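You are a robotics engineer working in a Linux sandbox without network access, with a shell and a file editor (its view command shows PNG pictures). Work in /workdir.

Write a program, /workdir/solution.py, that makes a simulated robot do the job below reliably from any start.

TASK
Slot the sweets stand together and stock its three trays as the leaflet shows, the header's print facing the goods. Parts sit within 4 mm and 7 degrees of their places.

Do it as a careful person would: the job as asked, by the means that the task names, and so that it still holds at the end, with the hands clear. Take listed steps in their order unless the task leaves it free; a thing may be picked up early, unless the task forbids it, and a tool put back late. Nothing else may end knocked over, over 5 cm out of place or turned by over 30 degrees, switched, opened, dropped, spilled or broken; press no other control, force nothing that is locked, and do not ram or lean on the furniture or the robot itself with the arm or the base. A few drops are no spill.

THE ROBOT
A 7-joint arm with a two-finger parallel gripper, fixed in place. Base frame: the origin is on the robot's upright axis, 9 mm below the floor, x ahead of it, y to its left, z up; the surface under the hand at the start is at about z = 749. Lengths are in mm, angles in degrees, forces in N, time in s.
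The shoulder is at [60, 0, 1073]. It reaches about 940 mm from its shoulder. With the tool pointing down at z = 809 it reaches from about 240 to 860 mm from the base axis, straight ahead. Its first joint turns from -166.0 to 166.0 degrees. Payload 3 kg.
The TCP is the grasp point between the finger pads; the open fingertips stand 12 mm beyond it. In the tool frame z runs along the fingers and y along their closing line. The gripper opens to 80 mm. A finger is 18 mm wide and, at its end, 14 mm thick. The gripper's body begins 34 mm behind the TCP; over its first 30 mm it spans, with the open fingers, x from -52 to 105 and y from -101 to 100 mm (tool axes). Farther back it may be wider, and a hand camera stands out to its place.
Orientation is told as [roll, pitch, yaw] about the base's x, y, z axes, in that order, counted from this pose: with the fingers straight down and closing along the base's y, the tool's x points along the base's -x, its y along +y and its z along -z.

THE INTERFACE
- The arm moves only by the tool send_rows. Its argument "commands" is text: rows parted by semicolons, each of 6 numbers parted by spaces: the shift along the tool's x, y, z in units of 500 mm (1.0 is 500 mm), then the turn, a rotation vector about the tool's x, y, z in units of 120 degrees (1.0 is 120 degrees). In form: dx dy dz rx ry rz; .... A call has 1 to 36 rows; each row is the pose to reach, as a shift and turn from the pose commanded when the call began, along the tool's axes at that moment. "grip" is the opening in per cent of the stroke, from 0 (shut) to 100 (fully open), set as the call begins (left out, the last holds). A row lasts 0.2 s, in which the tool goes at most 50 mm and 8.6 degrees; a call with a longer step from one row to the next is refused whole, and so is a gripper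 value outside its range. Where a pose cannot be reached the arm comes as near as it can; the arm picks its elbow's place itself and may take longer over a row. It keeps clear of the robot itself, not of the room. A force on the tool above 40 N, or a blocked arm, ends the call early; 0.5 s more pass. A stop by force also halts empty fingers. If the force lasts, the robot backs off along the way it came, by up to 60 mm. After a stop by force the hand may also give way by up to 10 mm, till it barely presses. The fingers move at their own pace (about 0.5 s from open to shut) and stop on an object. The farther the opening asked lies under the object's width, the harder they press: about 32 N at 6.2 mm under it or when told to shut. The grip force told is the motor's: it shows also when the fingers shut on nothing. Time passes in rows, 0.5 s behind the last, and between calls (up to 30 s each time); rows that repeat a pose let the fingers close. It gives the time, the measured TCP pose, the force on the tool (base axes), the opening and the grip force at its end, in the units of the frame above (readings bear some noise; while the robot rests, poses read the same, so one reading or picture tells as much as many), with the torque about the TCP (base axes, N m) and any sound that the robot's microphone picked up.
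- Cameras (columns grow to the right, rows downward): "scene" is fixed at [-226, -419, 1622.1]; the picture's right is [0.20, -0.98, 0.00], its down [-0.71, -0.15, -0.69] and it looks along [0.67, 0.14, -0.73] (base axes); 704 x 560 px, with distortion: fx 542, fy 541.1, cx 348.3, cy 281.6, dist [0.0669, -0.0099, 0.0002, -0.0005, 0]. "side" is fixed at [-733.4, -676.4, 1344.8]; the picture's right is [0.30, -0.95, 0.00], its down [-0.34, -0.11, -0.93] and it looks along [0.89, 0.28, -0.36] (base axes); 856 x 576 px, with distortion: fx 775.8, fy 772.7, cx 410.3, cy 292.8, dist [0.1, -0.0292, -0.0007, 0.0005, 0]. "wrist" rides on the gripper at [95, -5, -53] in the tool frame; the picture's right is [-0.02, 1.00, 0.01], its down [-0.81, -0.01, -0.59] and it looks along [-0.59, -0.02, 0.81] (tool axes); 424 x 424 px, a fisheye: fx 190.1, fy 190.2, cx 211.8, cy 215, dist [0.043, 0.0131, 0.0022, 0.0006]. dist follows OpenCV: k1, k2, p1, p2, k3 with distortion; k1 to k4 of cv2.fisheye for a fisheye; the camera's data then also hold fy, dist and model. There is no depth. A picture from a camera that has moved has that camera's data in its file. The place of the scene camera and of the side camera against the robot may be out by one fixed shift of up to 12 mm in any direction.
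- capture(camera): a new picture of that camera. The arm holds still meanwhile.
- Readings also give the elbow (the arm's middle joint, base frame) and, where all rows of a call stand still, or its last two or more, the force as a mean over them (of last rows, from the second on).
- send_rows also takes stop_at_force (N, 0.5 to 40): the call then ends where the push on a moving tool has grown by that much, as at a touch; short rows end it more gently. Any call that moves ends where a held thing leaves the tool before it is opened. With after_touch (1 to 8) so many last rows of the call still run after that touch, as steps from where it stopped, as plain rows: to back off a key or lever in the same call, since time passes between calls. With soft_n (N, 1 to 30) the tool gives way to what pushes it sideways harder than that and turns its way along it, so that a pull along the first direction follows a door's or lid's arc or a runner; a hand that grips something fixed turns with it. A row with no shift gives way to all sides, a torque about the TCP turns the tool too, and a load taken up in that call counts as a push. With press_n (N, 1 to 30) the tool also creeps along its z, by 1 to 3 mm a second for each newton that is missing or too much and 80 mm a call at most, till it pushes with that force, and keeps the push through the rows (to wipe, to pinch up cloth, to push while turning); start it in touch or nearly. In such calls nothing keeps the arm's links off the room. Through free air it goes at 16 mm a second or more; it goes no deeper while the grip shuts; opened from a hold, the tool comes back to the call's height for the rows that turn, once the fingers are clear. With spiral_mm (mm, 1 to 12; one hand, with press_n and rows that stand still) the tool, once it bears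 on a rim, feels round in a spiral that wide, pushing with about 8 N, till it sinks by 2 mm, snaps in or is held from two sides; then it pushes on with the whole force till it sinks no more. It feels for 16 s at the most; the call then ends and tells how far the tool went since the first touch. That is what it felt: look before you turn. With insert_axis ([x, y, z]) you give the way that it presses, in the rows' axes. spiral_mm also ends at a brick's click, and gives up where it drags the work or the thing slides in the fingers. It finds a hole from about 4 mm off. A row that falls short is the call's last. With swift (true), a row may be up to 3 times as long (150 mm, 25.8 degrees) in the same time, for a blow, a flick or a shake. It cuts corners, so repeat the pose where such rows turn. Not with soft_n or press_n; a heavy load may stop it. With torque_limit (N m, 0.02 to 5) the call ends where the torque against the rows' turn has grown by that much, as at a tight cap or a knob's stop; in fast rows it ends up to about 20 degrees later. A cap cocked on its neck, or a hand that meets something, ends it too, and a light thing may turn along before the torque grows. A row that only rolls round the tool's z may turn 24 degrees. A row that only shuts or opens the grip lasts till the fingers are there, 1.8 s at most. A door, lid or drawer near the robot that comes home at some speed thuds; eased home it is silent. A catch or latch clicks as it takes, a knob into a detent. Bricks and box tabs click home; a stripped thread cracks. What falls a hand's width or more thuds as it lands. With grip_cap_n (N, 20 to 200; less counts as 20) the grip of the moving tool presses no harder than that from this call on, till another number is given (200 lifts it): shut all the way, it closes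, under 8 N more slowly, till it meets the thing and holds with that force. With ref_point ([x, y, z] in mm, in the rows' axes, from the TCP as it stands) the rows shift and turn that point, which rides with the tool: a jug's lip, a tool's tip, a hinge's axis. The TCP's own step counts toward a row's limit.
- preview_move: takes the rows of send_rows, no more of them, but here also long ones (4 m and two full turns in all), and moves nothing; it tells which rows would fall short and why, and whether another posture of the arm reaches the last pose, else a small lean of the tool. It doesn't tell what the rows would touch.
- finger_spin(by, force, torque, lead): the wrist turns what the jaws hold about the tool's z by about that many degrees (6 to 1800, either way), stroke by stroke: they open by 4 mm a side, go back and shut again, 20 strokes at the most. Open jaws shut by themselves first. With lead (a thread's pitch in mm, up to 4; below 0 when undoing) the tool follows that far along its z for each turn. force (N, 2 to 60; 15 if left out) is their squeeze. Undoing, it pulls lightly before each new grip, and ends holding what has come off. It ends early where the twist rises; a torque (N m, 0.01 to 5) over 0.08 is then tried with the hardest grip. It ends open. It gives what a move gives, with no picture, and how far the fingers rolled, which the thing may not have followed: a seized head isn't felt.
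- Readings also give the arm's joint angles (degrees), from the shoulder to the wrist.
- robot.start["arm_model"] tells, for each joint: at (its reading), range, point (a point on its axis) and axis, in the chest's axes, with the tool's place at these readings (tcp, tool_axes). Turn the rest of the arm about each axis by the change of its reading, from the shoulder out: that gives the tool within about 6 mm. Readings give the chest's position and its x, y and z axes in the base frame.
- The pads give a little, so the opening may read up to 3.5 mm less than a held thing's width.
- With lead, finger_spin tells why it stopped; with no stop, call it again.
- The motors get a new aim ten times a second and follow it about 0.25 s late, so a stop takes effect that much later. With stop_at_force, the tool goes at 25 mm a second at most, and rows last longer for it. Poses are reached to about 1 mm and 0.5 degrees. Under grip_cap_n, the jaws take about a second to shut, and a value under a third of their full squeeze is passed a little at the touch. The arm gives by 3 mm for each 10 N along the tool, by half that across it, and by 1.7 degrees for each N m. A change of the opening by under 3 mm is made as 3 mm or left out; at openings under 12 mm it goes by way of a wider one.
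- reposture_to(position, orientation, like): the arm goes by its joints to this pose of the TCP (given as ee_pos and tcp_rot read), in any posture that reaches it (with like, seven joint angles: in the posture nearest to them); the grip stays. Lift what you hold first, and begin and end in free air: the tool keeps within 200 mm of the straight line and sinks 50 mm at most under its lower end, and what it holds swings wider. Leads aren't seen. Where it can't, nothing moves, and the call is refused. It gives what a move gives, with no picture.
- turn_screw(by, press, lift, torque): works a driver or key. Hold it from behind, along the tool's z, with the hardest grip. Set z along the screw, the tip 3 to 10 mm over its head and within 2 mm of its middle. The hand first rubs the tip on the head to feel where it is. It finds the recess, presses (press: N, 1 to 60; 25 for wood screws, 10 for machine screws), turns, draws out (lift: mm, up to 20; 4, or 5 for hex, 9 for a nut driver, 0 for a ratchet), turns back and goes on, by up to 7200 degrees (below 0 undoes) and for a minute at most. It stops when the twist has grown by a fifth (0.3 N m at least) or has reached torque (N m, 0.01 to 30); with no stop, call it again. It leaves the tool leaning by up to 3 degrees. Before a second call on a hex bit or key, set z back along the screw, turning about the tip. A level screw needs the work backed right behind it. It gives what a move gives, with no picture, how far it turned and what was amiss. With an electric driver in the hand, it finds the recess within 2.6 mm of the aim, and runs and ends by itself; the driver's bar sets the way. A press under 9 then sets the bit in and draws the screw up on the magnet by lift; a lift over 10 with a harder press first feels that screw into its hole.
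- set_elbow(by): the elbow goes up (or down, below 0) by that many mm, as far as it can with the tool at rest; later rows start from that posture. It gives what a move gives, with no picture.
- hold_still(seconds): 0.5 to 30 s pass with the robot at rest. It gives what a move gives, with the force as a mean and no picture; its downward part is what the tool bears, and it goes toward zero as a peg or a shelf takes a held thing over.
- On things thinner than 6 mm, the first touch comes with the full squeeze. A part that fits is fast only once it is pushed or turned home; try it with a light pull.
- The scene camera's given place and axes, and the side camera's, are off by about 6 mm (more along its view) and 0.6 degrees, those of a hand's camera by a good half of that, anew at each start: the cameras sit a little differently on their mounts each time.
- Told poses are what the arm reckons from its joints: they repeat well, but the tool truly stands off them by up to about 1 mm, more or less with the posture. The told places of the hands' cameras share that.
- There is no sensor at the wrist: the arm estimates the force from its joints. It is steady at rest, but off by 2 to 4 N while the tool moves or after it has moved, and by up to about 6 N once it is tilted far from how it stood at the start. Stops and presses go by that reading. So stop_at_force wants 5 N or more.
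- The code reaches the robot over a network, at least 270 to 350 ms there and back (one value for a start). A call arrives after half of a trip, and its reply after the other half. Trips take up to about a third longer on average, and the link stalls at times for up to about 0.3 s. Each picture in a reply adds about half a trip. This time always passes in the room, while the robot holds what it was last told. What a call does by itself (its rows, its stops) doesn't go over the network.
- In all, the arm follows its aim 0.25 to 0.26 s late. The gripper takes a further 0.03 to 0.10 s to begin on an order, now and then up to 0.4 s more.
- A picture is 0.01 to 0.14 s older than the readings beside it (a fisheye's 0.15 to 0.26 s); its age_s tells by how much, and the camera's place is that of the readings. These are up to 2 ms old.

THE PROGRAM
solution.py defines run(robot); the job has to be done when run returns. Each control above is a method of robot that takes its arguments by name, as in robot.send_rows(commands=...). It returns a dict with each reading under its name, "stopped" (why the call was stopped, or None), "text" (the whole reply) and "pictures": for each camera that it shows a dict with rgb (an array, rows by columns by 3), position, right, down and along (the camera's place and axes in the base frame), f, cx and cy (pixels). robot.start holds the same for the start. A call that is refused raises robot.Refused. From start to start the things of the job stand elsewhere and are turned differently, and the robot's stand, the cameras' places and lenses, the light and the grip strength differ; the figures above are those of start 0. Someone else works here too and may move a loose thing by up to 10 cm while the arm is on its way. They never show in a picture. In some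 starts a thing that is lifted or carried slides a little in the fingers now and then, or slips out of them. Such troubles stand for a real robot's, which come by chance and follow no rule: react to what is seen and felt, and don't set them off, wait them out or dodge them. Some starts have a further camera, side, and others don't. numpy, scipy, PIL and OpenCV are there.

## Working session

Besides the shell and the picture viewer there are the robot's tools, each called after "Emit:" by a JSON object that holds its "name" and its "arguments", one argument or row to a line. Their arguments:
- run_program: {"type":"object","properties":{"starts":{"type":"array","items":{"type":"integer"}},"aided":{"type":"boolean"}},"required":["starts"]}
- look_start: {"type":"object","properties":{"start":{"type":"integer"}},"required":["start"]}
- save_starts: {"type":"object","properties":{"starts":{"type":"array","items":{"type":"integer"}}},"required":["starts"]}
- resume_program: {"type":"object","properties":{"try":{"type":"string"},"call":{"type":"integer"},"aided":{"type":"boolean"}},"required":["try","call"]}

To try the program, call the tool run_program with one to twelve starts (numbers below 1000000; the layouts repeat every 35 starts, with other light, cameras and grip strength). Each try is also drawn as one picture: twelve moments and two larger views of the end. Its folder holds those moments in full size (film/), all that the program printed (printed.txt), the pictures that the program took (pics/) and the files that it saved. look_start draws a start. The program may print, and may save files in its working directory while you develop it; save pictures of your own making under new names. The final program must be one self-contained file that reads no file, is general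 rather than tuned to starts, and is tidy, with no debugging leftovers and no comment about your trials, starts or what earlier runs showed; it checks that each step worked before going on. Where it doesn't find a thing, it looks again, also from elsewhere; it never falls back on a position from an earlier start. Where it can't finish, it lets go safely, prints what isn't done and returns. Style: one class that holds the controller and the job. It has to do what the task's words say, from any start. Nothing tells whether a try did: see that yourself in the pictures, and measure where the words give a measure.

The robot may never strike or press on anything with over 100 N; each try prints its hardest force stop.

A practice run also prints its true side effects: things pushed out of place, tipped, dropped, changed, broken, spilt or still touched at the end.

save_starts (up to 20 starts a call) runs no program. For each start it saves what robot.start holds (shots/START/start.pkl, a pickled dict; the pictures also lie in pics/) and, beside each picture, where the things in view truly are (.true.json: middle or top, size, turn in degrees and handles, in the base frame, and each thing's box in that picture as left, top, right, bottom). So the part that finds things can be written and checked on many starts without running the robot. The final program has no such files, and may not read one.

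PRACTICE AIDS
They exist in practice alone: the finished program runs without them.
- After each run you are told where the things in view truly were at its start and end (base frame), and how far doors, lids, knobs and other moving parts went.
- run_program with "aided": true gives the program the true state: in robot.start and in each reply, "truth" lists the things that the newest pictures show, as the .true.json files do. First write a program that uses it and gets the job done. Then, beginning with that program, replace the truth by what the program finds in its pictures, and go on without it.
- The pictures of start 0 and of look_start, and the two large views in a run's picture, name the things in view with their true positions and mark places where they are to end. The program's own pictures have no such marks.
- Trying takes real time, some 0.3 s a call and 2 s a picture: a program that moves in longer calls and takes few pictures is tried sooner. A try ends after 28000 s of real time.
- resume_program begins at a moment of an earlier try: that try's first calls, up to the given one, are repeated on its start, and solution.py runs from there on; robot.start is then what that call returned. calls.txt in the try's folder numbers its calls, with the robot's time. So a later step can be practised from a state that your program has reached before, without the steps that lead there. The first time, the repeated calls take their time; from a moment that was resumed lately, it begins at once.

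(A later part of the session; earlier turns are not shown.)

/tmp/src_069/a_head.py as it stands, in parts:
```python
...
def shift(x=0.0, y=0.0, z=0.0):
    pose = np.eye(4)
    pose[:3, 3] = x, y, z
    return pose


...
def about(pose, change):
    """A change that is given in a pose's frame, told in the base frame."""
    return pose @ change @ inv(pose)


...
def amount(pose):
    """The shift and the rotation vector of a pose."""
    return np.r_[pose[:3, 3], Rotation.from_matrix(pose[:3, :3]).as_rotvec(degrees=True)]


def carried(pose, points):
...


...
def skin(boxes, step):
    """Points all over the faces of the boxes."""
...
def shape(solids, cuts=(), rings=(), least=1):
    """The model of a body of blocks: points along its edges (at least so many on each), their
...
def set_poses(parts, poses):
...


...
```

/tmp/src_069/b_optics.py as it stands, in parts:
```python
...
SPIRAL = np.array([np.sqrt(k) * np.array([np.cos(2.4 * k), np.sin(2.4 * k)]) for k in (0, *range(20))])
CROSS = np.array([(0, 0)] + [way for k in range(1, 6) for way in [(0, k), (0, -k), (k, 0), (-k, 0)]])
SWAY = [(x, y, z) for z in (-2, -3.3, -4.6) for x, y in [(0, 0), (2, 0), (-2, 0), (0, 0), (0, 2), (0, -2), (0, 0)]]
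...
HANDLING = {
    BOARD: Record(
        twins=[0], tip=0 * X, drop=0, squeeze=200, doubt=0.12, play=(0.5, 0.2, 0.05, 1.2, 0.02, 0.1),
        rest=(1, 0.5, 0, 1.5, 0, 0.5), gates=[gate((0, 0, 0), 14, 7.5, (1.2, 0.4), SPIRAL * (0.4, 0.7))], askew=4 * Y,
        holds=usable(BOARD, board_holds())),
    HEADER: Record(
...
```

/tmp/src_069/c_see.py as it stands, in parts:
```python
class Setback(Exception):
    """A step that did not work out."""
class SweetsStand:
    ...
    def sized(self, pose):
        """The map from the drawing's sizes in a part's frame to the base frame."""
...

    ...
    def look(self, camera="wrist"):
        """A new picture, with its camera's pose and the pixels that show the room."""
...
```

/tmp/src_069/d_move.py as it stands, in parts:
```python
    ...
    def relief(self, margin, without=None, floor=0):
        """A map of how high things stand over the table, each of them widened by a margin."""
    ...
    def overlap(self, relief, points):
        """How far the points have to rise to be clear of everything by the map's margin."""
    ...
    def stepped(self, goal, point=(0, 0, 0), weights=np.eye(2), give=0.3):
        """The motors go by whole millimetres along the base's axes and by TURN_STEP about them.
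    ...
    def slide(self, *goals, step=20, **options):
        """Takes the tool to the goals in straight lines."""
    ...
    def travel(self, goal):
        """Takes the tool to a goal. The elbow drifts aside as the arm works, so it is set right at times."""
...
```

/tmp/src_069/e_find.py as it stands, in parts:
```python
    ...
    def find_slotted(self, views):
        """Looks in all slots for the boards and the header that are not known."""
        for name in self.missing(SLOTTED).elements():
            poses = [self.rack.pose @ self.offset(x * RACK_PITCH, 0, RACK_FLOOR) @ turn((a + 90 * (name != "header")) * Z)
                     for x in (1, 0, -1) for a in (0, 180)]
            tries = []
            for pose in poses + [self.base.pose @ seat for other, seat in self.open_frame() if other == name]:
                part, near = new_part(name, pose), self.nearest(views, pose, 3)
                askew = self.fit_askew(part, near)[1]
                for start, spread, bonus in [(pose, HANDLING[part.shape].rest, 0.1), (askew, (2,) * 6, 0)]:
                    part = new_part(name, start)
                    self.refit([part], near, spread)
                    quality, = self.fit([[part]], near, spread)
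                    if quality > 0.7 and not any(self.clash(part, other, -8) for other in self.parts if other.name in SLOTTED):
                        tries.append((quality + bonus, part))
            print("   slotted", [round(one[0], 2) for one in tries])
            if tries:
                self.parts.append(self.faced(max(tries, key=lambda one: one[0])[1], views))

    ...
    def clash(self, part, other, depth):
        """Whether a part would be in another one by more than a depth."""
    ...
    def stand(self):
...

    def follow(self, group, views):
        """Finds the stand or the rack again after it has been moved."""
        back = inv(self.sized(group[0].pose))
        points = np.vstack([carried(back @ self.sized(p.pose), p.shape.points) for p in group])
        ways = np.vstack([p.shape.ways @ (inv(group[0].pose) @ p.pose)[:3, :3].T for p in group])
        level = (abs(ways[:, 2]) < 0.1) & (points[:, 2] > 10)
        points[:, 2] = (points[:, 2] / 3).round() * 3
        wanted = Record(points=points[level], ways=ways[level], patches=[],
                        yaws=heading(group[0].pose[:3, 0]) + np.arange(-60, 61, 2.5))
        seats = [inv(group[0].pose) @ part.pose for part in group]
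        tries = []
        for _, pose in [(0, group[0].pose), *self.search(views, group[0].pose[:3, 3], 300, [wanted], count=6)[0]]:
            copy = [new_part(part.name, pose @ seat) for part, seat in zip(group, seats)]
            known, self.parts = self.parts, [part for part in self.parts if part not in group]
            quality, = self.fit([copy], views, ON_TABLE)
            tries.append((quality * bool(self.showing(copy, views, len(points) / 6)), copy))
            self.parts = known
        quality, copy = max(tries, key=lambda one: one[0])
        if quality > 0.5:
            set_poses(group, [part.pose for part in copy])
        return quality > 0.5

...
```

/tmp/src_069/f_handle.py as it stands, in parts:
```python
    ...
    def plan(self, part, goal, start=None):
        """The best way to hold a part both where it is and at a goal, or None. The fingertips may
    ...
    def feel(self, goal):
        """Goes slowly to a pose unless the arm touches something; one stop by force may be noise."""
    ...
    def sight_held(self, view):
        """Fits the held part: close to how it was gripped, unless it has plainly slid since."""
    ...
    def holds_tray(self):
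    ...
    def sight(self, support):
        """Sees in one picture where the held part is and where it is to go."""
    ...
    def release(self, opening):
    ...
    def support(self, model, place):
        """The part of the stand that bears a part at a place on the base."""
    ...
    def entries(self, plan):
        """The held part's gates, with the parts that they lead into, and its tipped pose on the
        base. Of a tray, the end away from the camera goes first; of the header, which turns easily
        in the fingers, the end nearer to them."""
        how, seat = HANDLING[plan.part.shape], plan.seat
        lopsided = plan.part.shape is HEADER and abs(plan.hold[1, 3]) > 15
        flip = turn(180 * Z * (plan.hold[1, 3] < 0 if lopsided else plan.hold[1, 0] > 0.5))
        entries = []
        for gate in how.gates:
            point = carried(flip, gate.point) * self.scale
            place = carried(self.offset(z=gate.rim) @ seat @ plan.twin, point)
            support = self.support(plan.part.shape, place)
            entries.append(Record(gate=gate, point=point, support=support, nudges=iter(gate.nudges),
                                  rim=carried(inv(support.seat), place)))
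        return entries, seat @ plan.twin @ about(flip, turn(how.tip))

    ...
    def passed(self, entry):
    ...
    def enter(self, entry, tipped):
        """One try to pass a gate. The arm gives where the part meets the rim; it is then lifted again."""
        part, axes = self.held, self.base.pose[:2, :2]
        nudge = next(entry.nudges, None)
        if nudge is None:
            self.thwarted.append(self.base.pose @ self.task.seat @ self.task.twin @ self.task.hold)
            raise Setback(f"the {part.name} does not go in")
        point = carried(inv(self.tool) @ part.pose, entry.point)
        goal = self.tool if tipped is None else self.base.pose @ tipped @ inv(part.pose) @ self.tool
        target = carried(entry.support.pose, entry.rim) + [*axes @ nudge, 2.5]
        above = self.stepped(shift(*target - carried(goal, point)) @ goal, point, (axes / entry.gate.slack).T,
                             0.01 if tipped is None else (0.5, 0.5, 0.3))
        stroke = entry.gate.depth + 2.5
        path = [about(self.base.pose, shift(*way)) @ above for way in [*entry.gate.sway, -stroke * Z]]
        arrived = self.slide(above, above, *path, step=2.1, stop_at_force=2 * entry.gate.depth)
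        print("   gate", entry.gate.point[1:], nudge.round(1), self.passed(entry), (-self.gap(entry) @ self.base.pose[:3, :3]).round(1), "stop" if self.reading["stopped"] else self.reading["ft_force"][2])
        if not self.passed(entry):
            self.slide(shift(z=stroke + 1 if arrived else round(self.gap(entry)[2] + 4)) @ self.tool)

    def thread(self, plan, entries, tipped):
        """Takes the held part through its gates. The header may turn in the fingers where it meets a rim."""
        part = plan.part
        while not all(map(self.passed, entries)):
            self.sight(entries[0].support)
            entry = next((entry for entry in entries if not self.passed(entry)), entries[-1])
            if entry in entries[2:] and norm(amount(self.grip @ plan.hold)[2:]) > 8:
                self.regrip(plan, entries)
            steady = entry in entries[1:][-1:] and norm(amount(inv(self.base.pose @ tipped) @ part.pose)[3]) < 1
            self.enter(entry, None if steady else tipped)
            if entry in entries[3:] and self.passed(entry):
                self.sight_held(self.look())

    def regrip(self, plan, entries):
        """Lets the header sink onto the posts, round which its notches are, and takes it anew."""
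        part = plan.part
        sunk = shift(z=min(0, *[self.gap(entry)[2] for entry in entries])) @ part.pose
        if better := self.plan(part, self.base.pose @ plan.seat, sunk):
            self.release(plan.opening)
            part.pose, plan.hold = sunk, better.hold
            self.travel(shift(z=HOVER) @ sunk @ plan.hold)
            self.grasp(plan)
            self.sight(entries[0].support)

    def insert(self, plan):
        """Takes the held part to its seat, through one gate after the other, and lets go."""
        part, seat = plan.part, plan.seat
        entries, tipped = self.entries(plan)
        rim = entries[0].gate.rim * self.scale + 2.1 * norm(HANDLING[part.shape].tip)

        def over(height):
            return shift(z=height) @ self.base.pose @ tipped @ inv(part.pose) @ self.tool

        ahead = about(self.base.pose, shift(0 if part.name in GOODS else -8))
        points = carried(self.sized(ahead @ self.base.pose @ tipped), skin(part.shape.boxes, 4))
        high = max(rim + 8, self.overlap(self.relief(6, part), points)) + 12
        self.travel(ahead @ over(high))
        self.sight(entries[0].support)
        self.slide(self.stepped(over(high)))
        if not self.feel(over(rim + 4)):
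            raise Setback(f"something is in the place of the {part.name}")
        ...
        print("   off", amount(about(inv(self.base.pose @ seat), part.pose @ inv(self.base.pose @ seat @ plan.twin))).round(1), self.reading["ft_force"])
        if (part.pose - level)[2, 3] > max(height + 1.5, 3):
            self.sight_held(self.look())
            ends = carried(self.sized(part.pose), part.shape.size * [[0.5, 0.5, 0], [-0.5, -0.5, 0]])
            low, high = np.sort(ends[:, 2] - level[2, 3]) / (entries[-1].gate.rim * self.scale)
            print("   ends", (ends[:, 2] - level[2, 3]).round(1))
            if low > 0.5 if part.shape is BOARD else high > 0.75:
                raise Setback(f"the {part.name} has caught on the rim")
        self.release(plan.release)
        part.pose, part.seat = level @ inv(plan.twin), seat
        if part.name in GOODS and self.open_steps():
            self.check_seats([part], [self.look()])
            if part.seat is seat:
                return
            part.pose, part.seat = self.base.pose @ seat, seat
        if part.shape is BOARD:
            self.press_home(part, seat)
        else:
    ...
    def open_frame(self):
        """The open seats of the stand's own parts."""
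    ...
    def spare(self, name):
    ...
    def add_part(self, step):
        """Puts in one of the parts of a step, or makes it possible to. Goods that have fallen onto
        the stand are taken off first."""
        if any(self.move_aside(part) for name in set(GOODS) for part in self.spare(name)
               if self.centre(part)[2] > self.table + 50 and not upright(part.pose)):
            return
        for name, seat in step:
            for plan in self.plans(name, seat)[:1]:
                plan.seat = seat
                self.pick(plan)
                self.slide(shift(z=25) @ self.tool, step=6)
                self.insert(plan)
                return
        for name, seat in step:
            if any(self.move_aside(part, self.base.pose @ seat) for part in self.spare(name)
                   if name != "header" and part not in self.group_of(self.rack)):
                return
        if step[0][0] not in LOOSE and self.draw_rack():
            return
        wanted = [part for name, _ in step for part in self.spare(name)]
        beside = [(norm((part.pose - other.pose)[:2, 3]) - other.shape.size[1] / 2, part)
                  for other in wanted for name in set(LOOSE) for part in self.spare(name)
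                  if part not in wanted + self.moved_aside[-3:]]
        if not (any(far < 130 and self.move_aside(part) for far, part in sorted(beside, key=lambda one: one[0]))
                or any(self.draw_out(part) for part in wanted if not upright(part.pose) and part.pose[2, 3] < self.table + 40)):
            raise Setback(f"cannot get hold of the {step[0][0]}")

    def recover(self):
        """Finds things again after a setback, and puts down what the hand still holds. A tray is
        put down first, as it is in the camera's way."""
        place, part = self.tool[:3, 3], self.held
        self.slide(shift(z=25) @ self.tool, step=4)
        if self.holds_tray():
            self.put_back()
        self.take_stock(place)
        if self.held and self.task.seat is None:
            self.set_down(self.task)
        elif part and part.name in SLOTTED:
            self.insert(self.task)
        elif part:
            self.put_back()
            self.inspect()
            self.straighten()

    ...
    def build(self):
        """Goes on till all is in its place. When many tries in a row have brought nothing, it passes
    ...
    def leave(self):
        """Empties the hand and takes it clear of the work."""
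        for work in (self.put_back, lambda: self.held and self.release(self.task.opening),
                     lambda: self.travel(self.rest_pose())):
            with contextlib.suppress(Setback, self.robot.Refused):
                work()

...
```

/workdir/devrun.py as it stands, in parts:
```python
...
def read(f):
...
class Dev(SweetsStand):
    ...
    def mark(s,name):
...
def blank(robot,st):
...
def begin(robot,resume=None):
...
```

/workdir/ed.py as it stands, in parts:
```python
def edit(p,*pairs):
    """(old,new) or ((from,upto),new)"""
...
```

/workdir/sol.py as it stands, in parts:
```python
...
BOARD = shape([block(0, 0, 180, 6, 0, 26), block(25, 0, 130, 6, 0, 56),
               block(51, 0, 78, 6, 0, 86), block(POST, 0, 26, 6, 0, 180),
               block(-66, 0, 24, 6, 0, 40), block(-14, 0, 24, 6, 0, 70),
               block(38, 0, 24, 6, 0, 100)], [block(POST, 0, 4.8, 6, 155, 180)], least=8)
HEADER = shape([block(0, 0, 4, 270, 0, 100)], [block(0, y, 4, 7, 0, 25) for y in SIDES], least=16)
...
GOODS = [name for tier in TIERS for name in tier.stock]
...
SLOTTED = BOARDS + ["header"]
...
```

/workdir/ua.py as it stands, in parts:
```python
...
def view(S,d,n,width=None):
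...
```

```bash
cd /workdir && cat > e1.py <<'E'
from ed import edit
edit('src/f_handle.py',
('''support=support, nudges=iter(gate.nudges),
                                  rim=carried(inv(support.seat), place)))''','''support=support, tries=0,
                                  rim=carried(inv(support.seat), place)))'''),
('''        nudge = next(entry.nudges, None)
        if nudge is None:
''','''        if entry.tries == len(entry.gate.nudges):
'''),
('''does not go in")
        point =''','''does not go in")
        nudge = entry.gate.nudges[entry.tries]
        entry.tries += 1
        point ='''),
(('    def thread(self','        self.release(plan.release)\n        part.pose, part.seat = level'),
'''    def thread(self, plan, entries, tipped):
        """Takes the held part through its gates, and tells whether it got through. The header is left
        standing on the posts when it does not sink into them, or turns in the fingers as it meets them."""
        part = plan.part
        while not all(map(self.passed, entries)):
            self.sight(entries[0].support)
            entry = next((entry for entry in entries if not self.passed(entry)), entries[-1])
            turned = norm(amount(self.grip @ plan.hold)[3:]) > 7
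            if entry in entries[2:] and entry.tries >= (2 if turned else len(entry.gate.nudges)):
                return False
            steady = entry in entries[1:][-1:] and norm(amount(inv(self.base.pose @ tipped) @ part.pose)[3]) < 1
            self.enter(entry, None if steady else tipped)
            if entry in entries[3:] and self.passed(entry):
                self.sight_held(self.look())
        return True

    def lift(self):
        """Lifts the hand and what it holds. If a tight slot takes the stand along, it puts all back and lets go."""
        part, low = self.held, self.tool
        slotted = part and part.name in SLOTTED and any(self.clash(part, other, -2) for other in self.stand())
        self.slide(shift(z=HANDLING[part.shape].gates[0].rim + 11 if slotted else 25) @ low, step=5)
        if slotted and not self.follow(self.stand(), [self.look()]):
            self.slide(low, step=4, stop_at_force=20)
            self.release(self.task.opening)
            raise Setback(f"the {part.name} is stuck in the stand")

    def ends(self, plan):
        """How high the lower and the higher end of a part are over its seat, in lengths of the drawing."""
        corners = plan.part.shape.size * [[0.5, 0.5, 0], [-0.5, -0.5, 0]]
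        return np.sort(carried(inv(self.sized(self.base.pose @ plan.seat)) @ self.sized(plan.part.pose), corners)[:, 2])

    def bring(self, plan, entries, tipped):
        """Takes the held part to just above its first gate, unless it is a part of the stand that is already in it."""
        part, gate = plan.part, entries[0].gate
        aside = amount(inv(self.base.pose @ tipped) @ part.pose)[[0, 1, 5]]
        if part.name not in GOODS and norm(aside) < 13 and self.ends(plan)[1] < gate.rim - gate.depth / 2:
            return
        rim = gate.rim * self.scale + 2.1 * norm(HANDLING[part.shape].tip)

        def over(height):
            return shift(z=height) @ self.base.pose @ tipped @ inv(part.pose) @ self.tool

        self.lift()
        ahead = about(self.base.pose, shift(0 if part.name in GOODS else -8))
        points = carried(self.sized(ahead @ self.base.pose @ tipped), skin(part.shape.boxes, 4))
        high = max(rim + 8, self.overlap(self.relief(6, part), points)) + 12
        self.travel(ahead @ over(high))
        self.sight(entries[0].support)
        self.slide(self.stepped(over(high)))
        if not self.feel(over(rim + 4)):
            raise Setback(f"something is in the place of the {part.name}")

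    def level(self, plan):
        """The pose of a part as it would be in its seat, but at the place where it is."""
        pose = self.base.pose @ plan.seat @ plan.twin
        pose[:2, 3] = plan.part.pose[:2, 3]
        return pose

    def lower(self, plan):
        """Takes the held part from its last gate down into its seat."""
        part, level, gates = plan.part, self.level(plan), HANDLING[plan.part.shape].gates
        height = plan.rise + 2 if plan.rise else -1.5 if part.name in GOODS else -3
        for force in (10, 22):
            goal = shift(z=height) @ level @ inv(part.pose) @ self.tool
            if len(gates) == 1:
                goal = shift(z=round((goal - self.tool)[2, 3])) @ self.tool
            if (self.slide(self.stepped(goal, (inv(self.tool) @ part.pose)[:3, 3]), step=2, stop_at_force=force)
                    or (part.pose - level)[2, 3] < plan.rise + 1):
                break
        print("   off", amount(about(inv(self.base.pose @ plan.seat), part.pose @ inv(self.base.pose @ plan.seat @ plan.twin))).round(1), self.reading["ft_force"])
        if (part.pose - level)[2, 3] > max(height + 1.5, 3):
            self.sight_held(self.look())
            low, high = self.ends(plan) / gates[-1].rim
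            print("   ends", self.ends(plan).round(1))
            if low > 0.5 if part.shape is BOARD else high > 0.75:
                raise Setback(f"the {part.name} has caught on the rim")

    def insert(self, plan):
        """Takes the held part to its seat, lets go and checks that it sits there."""
        part, seat = plan.part, plan.seat
        entries, tipped = self.entries(plan)
        self.bring(plan, entries, tipped)
        if self.thread(plan, entries, tipped):
            self.lower(plan)
'''),
('part.pose, part.seat = level @ inv(plan.twin), seat','part.pose, part.seat = self.level(plan) @ inv(plan.twin), seat'),
('''                self.slide(shift(z=25) @ self.tool, step=6)
                self.insert(plan)''','''                self.insert(plan)'''),
('''        self.slide(shift(z=25) @ self.tool, step=4)
        if self.holds_tray():''','''        self.lift()
        if self.holds_tray():'''),
('for work in (self.put_back, lambda','for work in (self.lift, self.put_back, lambda'),
)
edit('src/b_optics.py',
('''CROSS = np.array([(0, 0)] + [way for k in range(1, 6) for way in [(0, k), (0, -k), (k, 0), (-k, 0)]])''','''CROSS = np.array([(0, 0), (0, 1), (0, -1), (1, 0), (-1, 0)])'''))
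edit('src/e_find.py',
('''                    if quality > 0.7 and not any(self.clash(part, other, -8) for other in self.parts if other.name in SLOTTED):
''','''                    if quality > 0.7 and all(norm((part.pose - other.pose)[:2, 3]) > 25
                                             for other in self.parts if other.name in SLOTTED):
'''))
E
python3 e1.py && sh build.sh && cat > t65.py <<'E'
from ua import *
S=blank(None,open('s287.pkl','rb').read());H=S.spare('header')[0];S.quiet=True
def fo(S,v):
    qs=[];f=S.fit
    def g(*a,**k): q=f(*a,**k);qs.append(q[0].round(2));return q
    S.fit=g;t=time.time();o=S.follow(S.stand(),[v]);del S.fit;print(v.n,o,qs,round(time.time()-t,1))
H.pose=shift(z=72)@H.pose
fo(S,view(S,'069_start287',374,4))
S,v=at('063_start256',121);fo(S,v)
import re
for d in ['067_start%d'%k for k in (254,256,257,264,265,266)]:
    T=open('runs/'+d+'/out.txt').read()
    for m in re.findall(r'== (?:header|side board) @(\d+)',T):
        n=int(m)+1
        while True:
            S,v=at(d,n);n=v.n+1
            if S.held: break
        print(d,S.held.name,end=' ');fo(S,v)
E
python3 t65.py
```

```text
374 False [np.float64(0.3), np.float64(0.29), np.float64(0.2), np.float64(0.27), np.float64(0.29), np.float64(0.33), np.float64(0.18)] 4.8
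121 True [np.float64(0.49), np.float64(0.99), np.float64(0.63), np.float64(0.66), np.float64(0.56), np.float64(0.65), np.float64(0.53)] 0.6
067_start254 side board 83 True [np.float64(0.99), np.float64(0.99), np.float64(0.5), np.float64(0.34), np.float64(0.36), np.float64(0.53), np.float64(0.5)] 0.6
067_start254 side board 111 True [np.float64(0.98), np.float64(0.98), np.float64(0.37), np.float64(0.32), np.float64(0.19), np.float64(0.27), np.float64(0.98)] 2.4
067_start254 header 221 True [np.float64(0.91), np.float64(0.92), np.float64(0.28), np.float64(0.5), np.float64(0.57), np.float64(0.21), np.float64(0.38)] 4.7
067_start256 side board 80 True [np.float64(0.96), np.float64(0.96), np.float64(0.32), np.float64(0.29), np.float64(0.31), np.float64(0.36), np.float64(0.36)] 0.6
067_start256 side board 108 True [np.float64(0.97), np.float64(0.97), np.float64(0.45), np.float64(0.24), np.float64(0.56), np.float64(0.24), np.float64(0.25)] 2.5
067_start256 header 222 True [np.float64(0.93), np.float64(0.93), np.float64(0.57), np.float64(0.66), np.float64(0.32), np.float64(0.36), np.float64(0.64)] 5.1
067_start257 side board 99 True [np.float64(0.98), np.float64(0.98), np.float64(0.59), np.float64(0.58), np.float64(0.57), np.float64(0.54), np.float64(0.37)] 0.7
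067_start257 side board 128 True [np.float64(0.89), np.float64(0.88), np.float64(0.42), np.float64(0.32), np.float64(0.21), np.float64(0.23), np.float64(0.37)] 2.4
067_start257 header 240 True [np.float64(0.91), np.float64(0.9), np.float64(0.59), np.float64(0.67), np.float64(0.33), np.float64(0.37), np.float64(0.62)] 4.8
067_start264 side board 64 True [np.float64(0.99), np.float64(0.99), np.float64(0.33), np.float64(0.65), np.float64(0.82), np.float64(0.79), np.float64(0.67)] 0.5
067_start264 side board 95 True [np.float64(0.97), np.float64(0.97), np.float64(0.41), np.float64(0.39), np.float64(0.35), np.float64(0.2), np.float64(0.39)] 2.3
067_start264 header 243 True [np.float64(0.94), np.float64(0.94), np.float64(0.54), np.float64(0.33), np.float64(0.55), np.float64(0.28), np.float64(0.46)] 4.7
067_start265 side board 66 True [np.float64(0.98), np.float64(0.98), np.float64(0.44), np.float64(0.23), np.float64(0.35), np.float64(0.38), np.float64(0.7)] 0.6
067_start265 side board 111 True [np.float64(0.99), np.float64(0.35), np.float64(0.99), np.float64(0.57), np.float64(0.51), np.float64(0.25), np.float64(0.15)] 2.3
067_start265 header 223 True [np.float64(0.91), np.float64(0.91), np.float64(0.55), np.float64(0.54), np.float64(0.37), np.float64(0.28), np.float64(0.26)] 4.9
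067_start266 side board 121 True [np.float64(0.96), np.float64(0.96), np.float64(0.57), np.float64(0.72), np.float64(0.62), np.float64(0.61), np.float64(0.51)] 0.6
067_start266 side board 149 True [np.float64(0.97), np.float64(0.97), np.float64(0.41), np.float64(0.24), np.float64(0.32), np.float64(0.29), np.float64(0.24)] 2.5
067_start266 header 261 True [np.float64(0.91), np.float64(0.91), np.float64(0.31), np.float64(0.61), np.float64(0.65), np.float64(0.61), np.float64(0.62)] 5.2
```

```bash
cd /workdir && cat > e2.py <<'E'
from ed import edit
edit('src/e_find.py',('def follow(self, group, views):','def follow(self, group, views, least=0.5):'),
('''        if quality > 0.5:
            set_poses(group, [part.pose for part in copy])
        return quality > 0.5''','''        if quality > least:
            set_poses(group, [part.pose for part in copy])
        return quality > least'''))
edit('src/f_handle.py',('self.follow(self.stand(), [self.look()])','self.follow(self.stand(), [self.look()], 0.75)'))
E
python3 e2.py; sh build.sh
cat > stub_hb.py <<'E'
import sys; sys.path.insert(0,'/workdir')
from devrun import *
BIAS=[(1.8,0),(-1.8,0),(3.5,0),(-3.5,0),(0,8),(0,-9),(2.5,0),(-2.5,0),(5,0),(0,6)]
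def run(robot):
    k=0
    while True:
        try: os.mkdir('/workdir/claim/%d'%k);break
        except FileExistsError: k+=1
    S=begin(robot);sys.stdout=open('out.txt','w',buffering=1)
    left=[BIAS[k%len(BIAS)]];ent,adv=Dev.entries,Dev.advance
    def entries(s,plan):
        E,t=ent(s,plan)
        if plan.part.shape is HEADER and left:
            b=left.pop();print('BIAS',b)
            for e in E: e.rim=e.rim+[*b,0]
        return E,t
    def advance(s):
        if s.steps and not s.open_frame(): raise End
        adv(s)
    Dev.entries,Dev.advance=entries,advance
    try: S.build()
    except End: print('HEADER DONE')
    except Exception: print('FAILED',traceback.format_exc()[-900:])
    S.mark('END')
E
rm -rf claim; mkdir claim; chmod 777 claim; cp stub_hb.py solution.py; ls -la runs/067_start254 | head
```

```text
total 32868
drwxr-xr-x   4 agent agent     4096 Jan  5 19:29 .
drwxr-xr-x 224 agent agent    12288 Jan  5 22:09 ..
-rw-r--r--   1 agent agent    10932 Jan  1  1970 calls.txt
drwxr-xr-x   2 agent agent     4096 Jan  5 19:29 film
-rw-r--r--   1 agent agent  1367551 Jan  1  1970 film.png
-rw-r--r--   1 agent agent 29805790 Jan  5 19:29 log.pkl
-rw-r--r--   1 agent agent     9508 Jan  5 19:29 out.txt
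drwxr-xr-x   2 agent agent    12288 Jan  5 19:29 pics
-rw-r--r--   1 agent agent        0 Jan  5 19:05 printed.txt
```

Emit:
{"name": "run_program", "arguments": {
  "starts": [284,285,287,288,291,292,293,289],
  "aided": true
}}

```text
start 284: the program ran to its end; ended at 775 s after 316 calls; force stops 0; side effects: none; picture: runs/072_start284/film.png
truly, at the start (base frame, mm): side board middle [171.0, 747.0, 841.0], turned 39.0 degrees; side board middle [198.0, 769.0, 841.0], turned 39.0 degrees; white stand tray middle [68.0, 642.0, 757.0], turned -42.0 degrees; mint gum pack middle [640.0, 468.0, 776.0], turned -127.0 degrees; mint gum pack middle [369.0, 145.0, 776.0], turned -47.0 degrees; lemon drop pack middle [739.0, 251.0, 776.0], turned 76.0 degrees; cherry drop pack middle [613.0, -26.0, 776.0], turned -87.0 degrees; cherry drop pack middle [568.0, 182.0, 776.0], turned -40.0 degrees; black stand tray middle [47.0, 557.0, 757.0], turned -46.0 degrees; hazelnut tube middle [190.0, 421.0, 784.0], turned -11.0 degrees; peanut tube middle [428.0, 147.0, 784.0], turned 109.0 degrees; raisin tube middle [625.0, 262.0, 784.0], turned -79.0 degrees; peanut tube middle [645.0, 109.0, 784.0], turned -127.0 degrees; hazelnut tube middle [778.0, 152.0, 784.0], turned 139.0 degrees; brown stand tray middle [115.0, 708.0, 757.0], turned -46.0 degrees; rose delight pack middle [485.0, 300.0, 783.0], turned 148.0 degrees
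truly, at the end (base frame, mm): side board middle [413.0, 372.0, 840.0], turned -82.0 degrees; side board middle [379.0, 613.0, 840.0], turned -82.0 degrees; white stand tray middle [331.0, 483.0, 786.0], turned -82.0 degrees; mint gum pack middle [688.0, 307.0, 776.0], turned -90.0 degrees; mint gum pack middle [369.0, 145.0, 776.0], turned -47.0 degrees; lemon drop pack middle [739.0, 251.0, 776.0], turned 76.0 degrees; cherry drop pack middle [613.0, -26.0, 776.0], turned -87.0 degrees; cherry drop pack middle [568.0, 182.0, 776.0], turned -40.0 degrees; black stand tray middle [382.0, 490.0, 816.0], turned -82.0 degrees; hazelnut tube middle [190.0, 421.0, 784.0], turned -11.0 degrees; peanut tube middle [428.0, 147.0, 784.0], turned 109.0 degrees; raisin tube middle [625.0, 262.0, 784.0], turned -79.0 degrees; peanut tube middle [645.0, 109.0, 784.0], turned -127.0 degrees; hazelnut tube middle [778.0, 152.0, 784.0], turned 139.0 degrees; brown stand tray middle [433.0, 498.0, 846.0], turned -82.0 degrees; rose delight pack middle [485.0, 300.0, 783.0], turned 148.0 degrees

start 285: the program ran to its end; ended at 670 s after 280 calls; force stops 0; side effects: none; picture: runs/072_start285/film.png
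truly, at the start (base frame, mm): side board middle [651.0, 311.0, 828.0], turned -18.0 degrees; side board middle [683.0, 301.0, 828.0], turned -18.0 degrees; white stand tray middle [601.0, 341.0, 747.0], turned 72.0 degrees; mint gum pack middle [339.0, 142.0, 765.0], turned -129.0 degrees; mint gum pack middle [325.0, -333.0, 765.0], turned 64.0 degrees; lemon drop pack middle [385.0, -353.0, 765.0], turned -102.0 degrees; cherry drop pack middle [316.0, 59.0, 765.0], turned 17.0 degrees; cherry drop pack middle [246.0, -307.0, 765.0], turned 39.0 degrees; black stand tray middle [393.0, 344.0, 747.0], turned 70.0 degrees; hazelnut tube middle [301.0, -268.0, 773.0], turned 106.0 degrees; peanut tube middle [598.0, -250.0, 773.0], turned -41.0 degrees; raisin tube middle [529.0, -275.0, 773.0], turned -55.0 degrees; peanut tube middle [565.0, -309.0, 773.0], turned -115.0 degrees; hazelnut tube middle [299.0, 4.0, 773.0], turned 113.0 degrees; brown stand tray middle [484.0, 350.0, 747.0], turned 71.0 degrees; rose delight pack middle [243.0, -431.0, 773.0], turned -56.0 degrees
truly, at the end (base frame, mm): side board middle [519.0, -84.0, 827.0], turned -89.0 degrees; side board middle [515.0, 152.0, 827.0], turned -89.0 degrees; white stand tray middle [453.0, 34.0, 776.0], turned 91.0 degrees; mint gum pack middle [339.0, 142.0, 765.0], turned -129.0 degrees; mint gum pack middle [325.0, -333.0, 765.0], turned 64.0 degrees; lemon drop pack middle [385.0, -353.0, 765.0], turned -102.0 degrees; cherry drop pack middle [316.0, 59.0, 765.0], turned 17.0 degrees; cherry drop pack middle [246.0, -307.0, 765.0], turned 39.0 degrees; black stand tray middle [503.0, 34.0, 804.0], turned 91.0 degrees; hazelnut tube middle [301.0, -268.0, 773.0], turned 106.0 degrees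; peanut tube middle [598.0, -250.0, 773.0], turned -41.0 degrees; raisin tube middle [529.0, -275.0, 773.0], turned -55.0 degrees; peanut tube middle [565.0, -309.0, 773.0], turned -115.0 degrees; hazelnut tube middle [299.0, 4.0, 773.0], turned 113.0 degrees; brown stand tray middle [553.0, 35.0, 833.0], turned 91.0 degrees; rose delight pack middle [243.0, -431.0, 773.0], turned -56.0 degrees

start 287: the program ran to its end; ended at 632 s after 264 calls; force stops 1, the hardest at 40 N; side effects: none; picture: runs/072_start287/film.png
truly, at the start (base frame, mm): side board middle [527.0, 504.0, 837.0], turned -2.0 degrees; side board middle [560.0, 503.0, 837.0], turned -2.0 degrees; white stand tray middle [431.0, 545.0, 758.0], turned -77.0 degrees; mint gum pack middle [351.0, 242.0, 776.0], turned 130.0 degrees; mint gum pack middle [657.0, 161.0, 776.0], turned 111.0 degrees; lemon drop pack middle [447.0, -51.0, 776.0], turned 173.0 degrees; cherry drop pack middle [731.0, -90.0, 776.0], turned -8.0 degrees; cherry drop pack middle [528.0, -61.0, 776.0], turned -33.0 degrees; black stand tray middle [281.0, 469.0, 758.0], turned -67.0 degrees; hazelnut tube middle [531.0, -223.0, 783.0], turned -112.0 degrees; peanut tube middle [369.0, -99.0, 783.0], turned 80.0 degrees; raisin tube middle [535.0, -125.0, 783.0], turned 100.0 degrees; peanut tube middle [655.0, 30.0, 783.0], turned -6.0 degrees; hazelnut tube middle [477.0, -315.0, 783.0], turned 71.0 degrees; brown stand tray middle [355.0, 474.0, 758.0], turned -65.0 degrees; rose delight pack middle [670.0, -46.0, 783.0], turned -59.0 degrees
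truly, at the end (base frame, mm): side board middle [521.0, 88.0, 836.0], turned -85.0 degrees; side board middle [500.0, 318.0, 836.0], turned -85.0 degrees; white stand tray middle [449.0, 198.0, 786.0], turned -85.0 degrees; mint gum pack middle [351.0, 242.0, 776.0], turned 130.0 degrees; mint gum pack middle [637.0, -166.0, 776.0], turned 90.0 degrees; lemon drop pack middle [447.0, -51.0, 776.0], turned 173.0 degrees; cherry drop pack middle [731.0, -90.0, 776.0], turned -8.0 degrees; cherry drop pack middle [528.0, -61.0, 776.0], turned -33.0 degrees; black stand tray middle [498.0, 202.0, 814.0], turned -85.0 degrees; hazelnut tube middle [531.0, -223.0, 783.0], turned -112.0 degrees; peanut tube middle [369.0, -99.0, 783.0], turned 80.0 degrees; raisin tube middle [535.0, -125.0, 783.0], turned 100.0 degrees; peanut tube middle [655.0, 30.0, 783.0], turned -6.0 degrees; hazelnut tube middle [477.0, -315.0, 783.0], turned 71.0 degrees; brown stand tray middle [546.0, 206.0, 843.0], turned -85.0 degrees; rose delight pack middle [670.0, -46.0, 783.0], turned -59.0 degrees

start 288: the program ran to its end; ended at 773 s after 311 calls; force stops 0; side effects: none; picture: runs/072_start288/film.png
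truly, at the start (base frame, mm): side board middle [725.0, 313.0, 833.0], turned -31.0 degrees; side board middle [755.0, 295.0, 833.0], turned -31.0 degrees; white stand tray middle [421.0, 431.0, 748.0], turned -69.0 degrees; mint gum pack middle [682.0, -230.0, 768.0], turned -135.0 degrees; mint gum pack middle [592.0, -454.0, 768.0], turned 45.0 degrees; lemon drop pack middle [732.0, -64.0, 768.0], turned 133.0 degrees; cherry drop pack middle [489.0, -200.0, 768.0], turned -98.0 degrees; cherry drop pack middle [763.0, -10.0, 768.0], turned 140.0 degrees; black stand tray middle [322.0, 370.0, 748.0], turned -81.0 degrees; hazelnut tube middle [568.0, -139.0, 776.0], turned 168.0 degrees; peanut tube middle [561.0, -196.0, 776.0], turned 52.0 degrees; raisin tube middle [433.0, -301.0, 776.0], turned 80.0 degrees; peanut tube middle [527.0, -317.0, 776.0], turned -15.0 degrees; hazelnut tube middle [406.0, 138.0, 776.0], turned 178.0 degrees; brown stand tray middle [517.0, 408.0, 748.0], turned -62.0 degrees; rose delight pack middle [673.0, -144.0, 775.0], turned 176.0 degrees
truly, at the end (base frame, mm): side board middle [544.0, 200.0, 832.0], turned -83.0 degrees; side board middle [575.0, -42.0, 832.0], turned -83.0 degrees; white stand tray middle [495.0, 69.0, 778.0], turned -83.0 degrees; mint gum pack middle [682.0, -230.0, 768.0], turned -135.0 degrees; mint gum pack middle [592.0, -454.0, 768.0], turned 45.0 degrees; lemon drop pack middle [423.0, -211.0, 768.0], turned 90.0 degrees; cherry drop pack middle [489.0, -200.0, 768.0], turned -98.0 degrees; cherry drop pack middle [607.0, -244.0, 768.0], turned 90.0 degrees; black stand tray middle [546.0, 76.0, 808.0], turned -83.0 degrees; hazelnut tube middle [568.0, -139.0, 776.0], turned 168.0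 degrees; peanut tube middle [561.0, -196.0, 776.0], turned 52.0 degrees; raisin tube middle [433.0, -301.0, 776.0], turned 80.0 degrees; peanut tube middle [527.0, -317.0, 776.0], turned -15.0 degrees; hazelnut tube middle [406.0, 138.0, 776.0], turned 178.0 degrees; brown stand tray middle [597.0, 84.0, 838.0], turned -83.0 degrees; rose delight pack middle [673.0, -144.0, 775.0], turned 176.0 degrees

start 291: the program ran to its end; ended at 649 s after 263 calls; force stops 0; side effects: none; picture: runs/072_start291/film.png
truly, at the start (base frame, mm): side board middle [230.0, 793.0, 825.0], turned 46.0 degrees; side board middle [254.0, 818.0, 825.0], turned 46.0 degrees; white stand tray middle [34.0, 590.0, 742.0], turned -36.0 degrees; mint gum pack middle [532.0, 618.0, 761.0], turned 63.0 degrees; mint gum pack middle [811.0, 217.0, 761.0], turned 122.0 degrees; lemon drop pack middle [562.0, 399.0, 761.0], turned -105.0 degrees; cherry drop pack middle [558.0, 103.0, 761.0], turned 170.0 degrees; cherry drop pack middle [337.0, 370.0, 761.0], turned -89.0 degrees; black stand tray middle [141.0, 733.0, 742.0], turned -28.0 degrees; hazelnut tube middle [630.0, 240.0, 769.0], turned 87.0 degrees; peanut tube middle [724.0, 390.0, 769.0], turned -139.0 degrees; raisin tube middle [684.0, 126.0, 769.0], turned 166.0 degrees; peanut tube middle [765.0, 323.0, 769.0], turned -140.0 degrees; hazelnut tube middle [653.0, 73.0, 769.0], turned -85.0 degrees; brown stand tray middle [49.0, 688.0, 742.0], turned 147.0 degrees; rose delight pack middle [535.0, 273.0, 768.0], turned -144.0 degrees
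truly, at the end (base frame, mm): side board middle [495.0, 456.0, 824.0], turned -41.0 degrees; side board middle [314.0, 615.0, 824.0], turned -41.0 degrees; white stand tray middle [362.0, 487.0, 771.0], turned -41.0 degrees; mint gum pack middle [488.0, 173.0, 761.0], turned 90.0 degrees; mint gum pack middle [811.0, 217.0, 761.0], turned 122.0 degrees; lemon drop pack middle [562.0, 399.0, 761.0], turned -105.0 degrees; cherry drop pack middle [558.0, 103.0, 761.0], turned 170.0 degrees; cherry drop pack middle [337.0, 370.0, 761.0], turned -89.0 degrees; black stand tray middle [395.0, 525.0, 801.0], turned -41.0 degrees; hazelnut tube middle [630.0, 240.0, 769.0], turned 87.0 degrees; peanut tube middle [724.0, 390.0, 769.0], turned -139.0 degrees; raisin tube middle [684.0, 126.0, 769.0], turned 166.0 degrees; peanut tube middle [765.0, 323.0, 769.0], turned -140.0 degrees; hazelnut tube middle [653.0, 73.0, 769.0], turned -85.0 degrees; brown stand tray middle [429.0, 564.0, 831.0], turned -41.0 degrees; rose delight pack middle [535.0, 273.0, 768.0], turned -144.0 degrees

start 292: the program ran to its end; ended at 754 s after 311 calls; force stops 0; side effects: none; picture: runs/072_start292/film.png
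truly, at the start (base frame, mm): side board middle [445.0, 588.0, 836.0], turned 23.0 degrees; side board middle [475.0, 601.0, 836.0], turned 23.0 degrees; white stand tray middle [124.0, 419.0, 756.0], turned -55.0 degrees; mint gum pack middle [653.0, 229.0, 775.0], turned 112.0 degrees; mint gum pack middle [527.0, 49.0, 775.0], turned 173.0 degrees; lemon drop pack middle [586.0, 166.0, 775.0], turned -154.0 degrees; cherry drop pack middle [686.0, 110.0, 775.0], turned 93.0 degrees; cherry drop pack middle [657.0, -25.0, 775.0], turned -47.0 degrees; black stand tray middle [211.0, 529.0, 756.0], turned -63.0 degrees; hazelnut tube middle [687.0, -110.0, 782.0], turned 38.0 degrees; peanut tube middle [637.0, 60.0, 782.0], turned -51.0 degrees; raisin tube middle [743.0, -61.0, 782.0], turned 140.0 degrees; peanut tube middle [635.0, 286.0, 782.0], turned -116.0 degrees; hazelnut tube middle [375.0, 75.0, 782.0], turned 72.0 degrees; brown stand tray middle [256.0, 602.0, 756.0], turned -62.0 degrees; rose delight pack middle [377.0, 138.0, 782.0], turned -146.0 degrees
truly, at the end (base frame, mm): side board middle [496.0, 211.0, 835.0], turned -55.0 degrees; side board middle [363.0, 399.0, 835.0], turned -55.0 degrees; white stand tray middle [378.0, 270.0, 785.0], turned -55.0 degrees; mint gum pack middle [653.0, 229.0, 775.0], turned 112.0 degrees; mint gum pack middle [527.0, 49.0, 775.0], turned 173.0 degrees; lemon drop pack middle [586.0, 166.0, 775.0], turned -154.0 degrees; cherry drop pack middle [686.0, 110.0, 775.0], turned 93.0 degrees; cherry drop pack middle [657.0, -25.0, 775.0], turned -47.0 degrees; black stand tray middle [419.0, 297.0, 813.0], turned -55.0 degrees; hazelnut tube middle [687.0, -110.0, 782.0], turned 38.0 degrees;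 peanut tube middle [637.0, 60.0, 782.0], turned -51.0 degrees; raisin tube middle [743.0, -61.0, 782.0], turned 140.0 degrees; peanut tube middle [579.0, -36.0, 782.0], turned -176.0 degrees; hazelnut tube middle [375.0, 75.0, 782.0], turned 72.0 degrees; brown stand tray middle [459.0, 325.0, 841.0], turned -55.0 degrees; rose delight pack middle [377.0, 138.0, 782.0], turned -146.0 degrees

start 293: the program ran to its end; ended at 588 s after 242 calls; force stops 0; side effects: none; picture: runs/072_start293/film.png
truly, at the start (base frame, mm): side board middle [262.0, 674.0, 832.0], turned 47.0 degrees; side board middle [284.0, 698.0, 832.0], turned 47.0 degrees; white stand tray middle [209.0, 626.0, 753.0], turned -44.0 degrees; mint gum pack middle [748.0, 241.0, 771.0], turned -6.0 degrees; mint gum pack middle [520.0, -91.0, 771.0], turned -171.0 degrees; lemon drop pack middle [584.0, 70.0, 771.0], turned -161.0 degrees; cherry drop pack middle [554.0, 115.0, 771.0], turned 25.0 degrees; cherry drop pack middle [636.0, 246.0, 771.0], turned -143.0 degrees; black stand tray middle [73.0, 530.0, 753.0], turned -56.0 degrees; hazelnut tube middle [741.0, 79.0, 778.0], turned 109.0 degrees; peanut tube middle [382.0, 123.0, 778.0], turned -151.0 degrees; raisin tube middle [662.0, 70.0, 778.0], turned 93.0 degrees; peanut tube middle [752.0, 197.0, 778.0], turned -142.0 degrees; hazelnut tube middle [602.0, 355.0, 778.0], turned 33.0 degrees; brown stand tray middle [131.0, 574.0, 753.0], turned -58.0 degrees; rose delight pack middle [827.0, 109.0, 778.0], turned 172.0 degrees
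truly, at the end (base frame, mm): side board middle [493.0, 377.0, 831.0], turned -6.0 degrees; side board middle [265.0, 402.0, 831.0], turned -6.0 degrees; white stand tray middle [371.0, 328.0, 781.0], turned 174.0 degrees; mint gum pack middle [748.0, 241.0, 771.0], turned -6.0 degrees; mint gum pack middle [520.0, -91.0, 771.0], turned -171.0 degrees; lemon drop pack middle [584.0, 70.0, 771.0], turned -161.0 degrees; cherry drop pack middle [554.0, 115.0, 771.0], turned 25.0 degrees; cherry drop pack middle [636.0, 246.0, 771.0], turned -143.0 degrees; black stand tray middle [377.0, 377.0, 809.0], turned 174.0 degrees; hazelnut tube middle [741.0, 79.0, 778.0], turned 109.0 degrees; peanut tube middle [382.0, 123.0, 778.0], turned -151.0 degrees; raisin tube middle [662.0, 70.0, 778.0], turned 93.0 degrees; peanut tube middle [752.0, 197.0, 778.0], turned -142.0 degrees; hazelnut tube middle [602.0, 355.0, 778.0], turned 33.0 degrees; brown stand tray middle [382.0, 425.0, 837.0], turned 174.0 degrees; rose delight pack middle [827.0, 109.0, 778.0], turned 172.0 degrees

start 289: the program ran to its end; ended at 763 s after 307 calls; force stops 0; side effects: none; picture: runs/072_start289/film.png
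truly, at the start (base frame, mm): side board middle [305.0, 758.0, 836.0], turned 44.0 degrees; side board middle [330.0, 783.0, 836.0], turned 44.0 degrees; white stand tray middle [210.0, 727.0, 751.0], turned 124.0 degrees; mint gum pack middle [491.0, 255.0, 771.0], turned -19.0 degrees; mint gum pack middle [564.0, 405.0, 771.0], turned -44.0 degrees; lemon drop pack middle [377.0, 175.0, 771.0], turned -140.0 degrees; cherry drop pack middle [509.0, 186.0, 771.0], turned -139.0 degrees; cherry drop pack middle [570.0, 184.0, 771.0], turned 8.0 degrees; black stand tray middle [30.0, 629.0, 751.0], turned 116.0 degrees; hazelnut tube middle [493.0, 67.0, 779.0], turned 180.0 degrees; peanut tube middle [303.0, 193.0, 779.0], turned -135.0 degrees; raisin tube middle [711.0, 186.0, 779.0], turned 155.0 degrees; peanut tube middle [592.0, 29.0, 779.0], turned -163.0 degrees; hazelnut tube middle [422.0, 142.0, 779.0], turned 8.0 degrees; brown stand tray middle [97.0, 669.0, 751.0], turned 115.0 degrees; rose delight pack middle [554.0, 119.0, 778.0], turned 42.0 degrees
truly, at the end (base frame, mm): side board middle [421.0, 344.0, 835.0], turned -67.0 degrees; side board middle [325.0, 567.0, 835.0], turned -67.0 degrees; white stand tray middle [313.0, 430.0, 781.0], turned 113.0 degrees; mint gum pack middle [491.0, 255.0, 771.0], turned -19.0 degrees; mint gum pack middle [632.0, 100.0, 771.0], turned -90.0 degrees; lemon drop pack middle [377.0, 175.0, 771.0], turned -140.0 degrees; cherry drop pack middle [509.0, 186.0, 771.0], turned -139.0 degrees; cherry drop pack middle [570.0, 184.0, 771.0], turned 8.0 degrees; black stand tray middle [360.0, 450.0, 811.0], turned 113.0 degrees; hazelnut tube middle [493.0, 67.0, 779.0], turned 180.0 degrees; peanut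 tube middle [303.0, 193.0, 779.0], turned -135.0 degrees; raisin tube middle [711.0, 186.0, 779.0], turned 155.0 degrees; peanut tube middle [592.0, 29.0, 779.0], turned -163.0 degrees; hazelnut tube middle [422.0, 142.0, 779.0], turned 8.0 degrees; brown stand tray middle [408.0, 470.0, 841.0], turned 113.0 degrees; rose delight pack middle [554.0, 119.0, 778.0], turned 42.0 degrees
```

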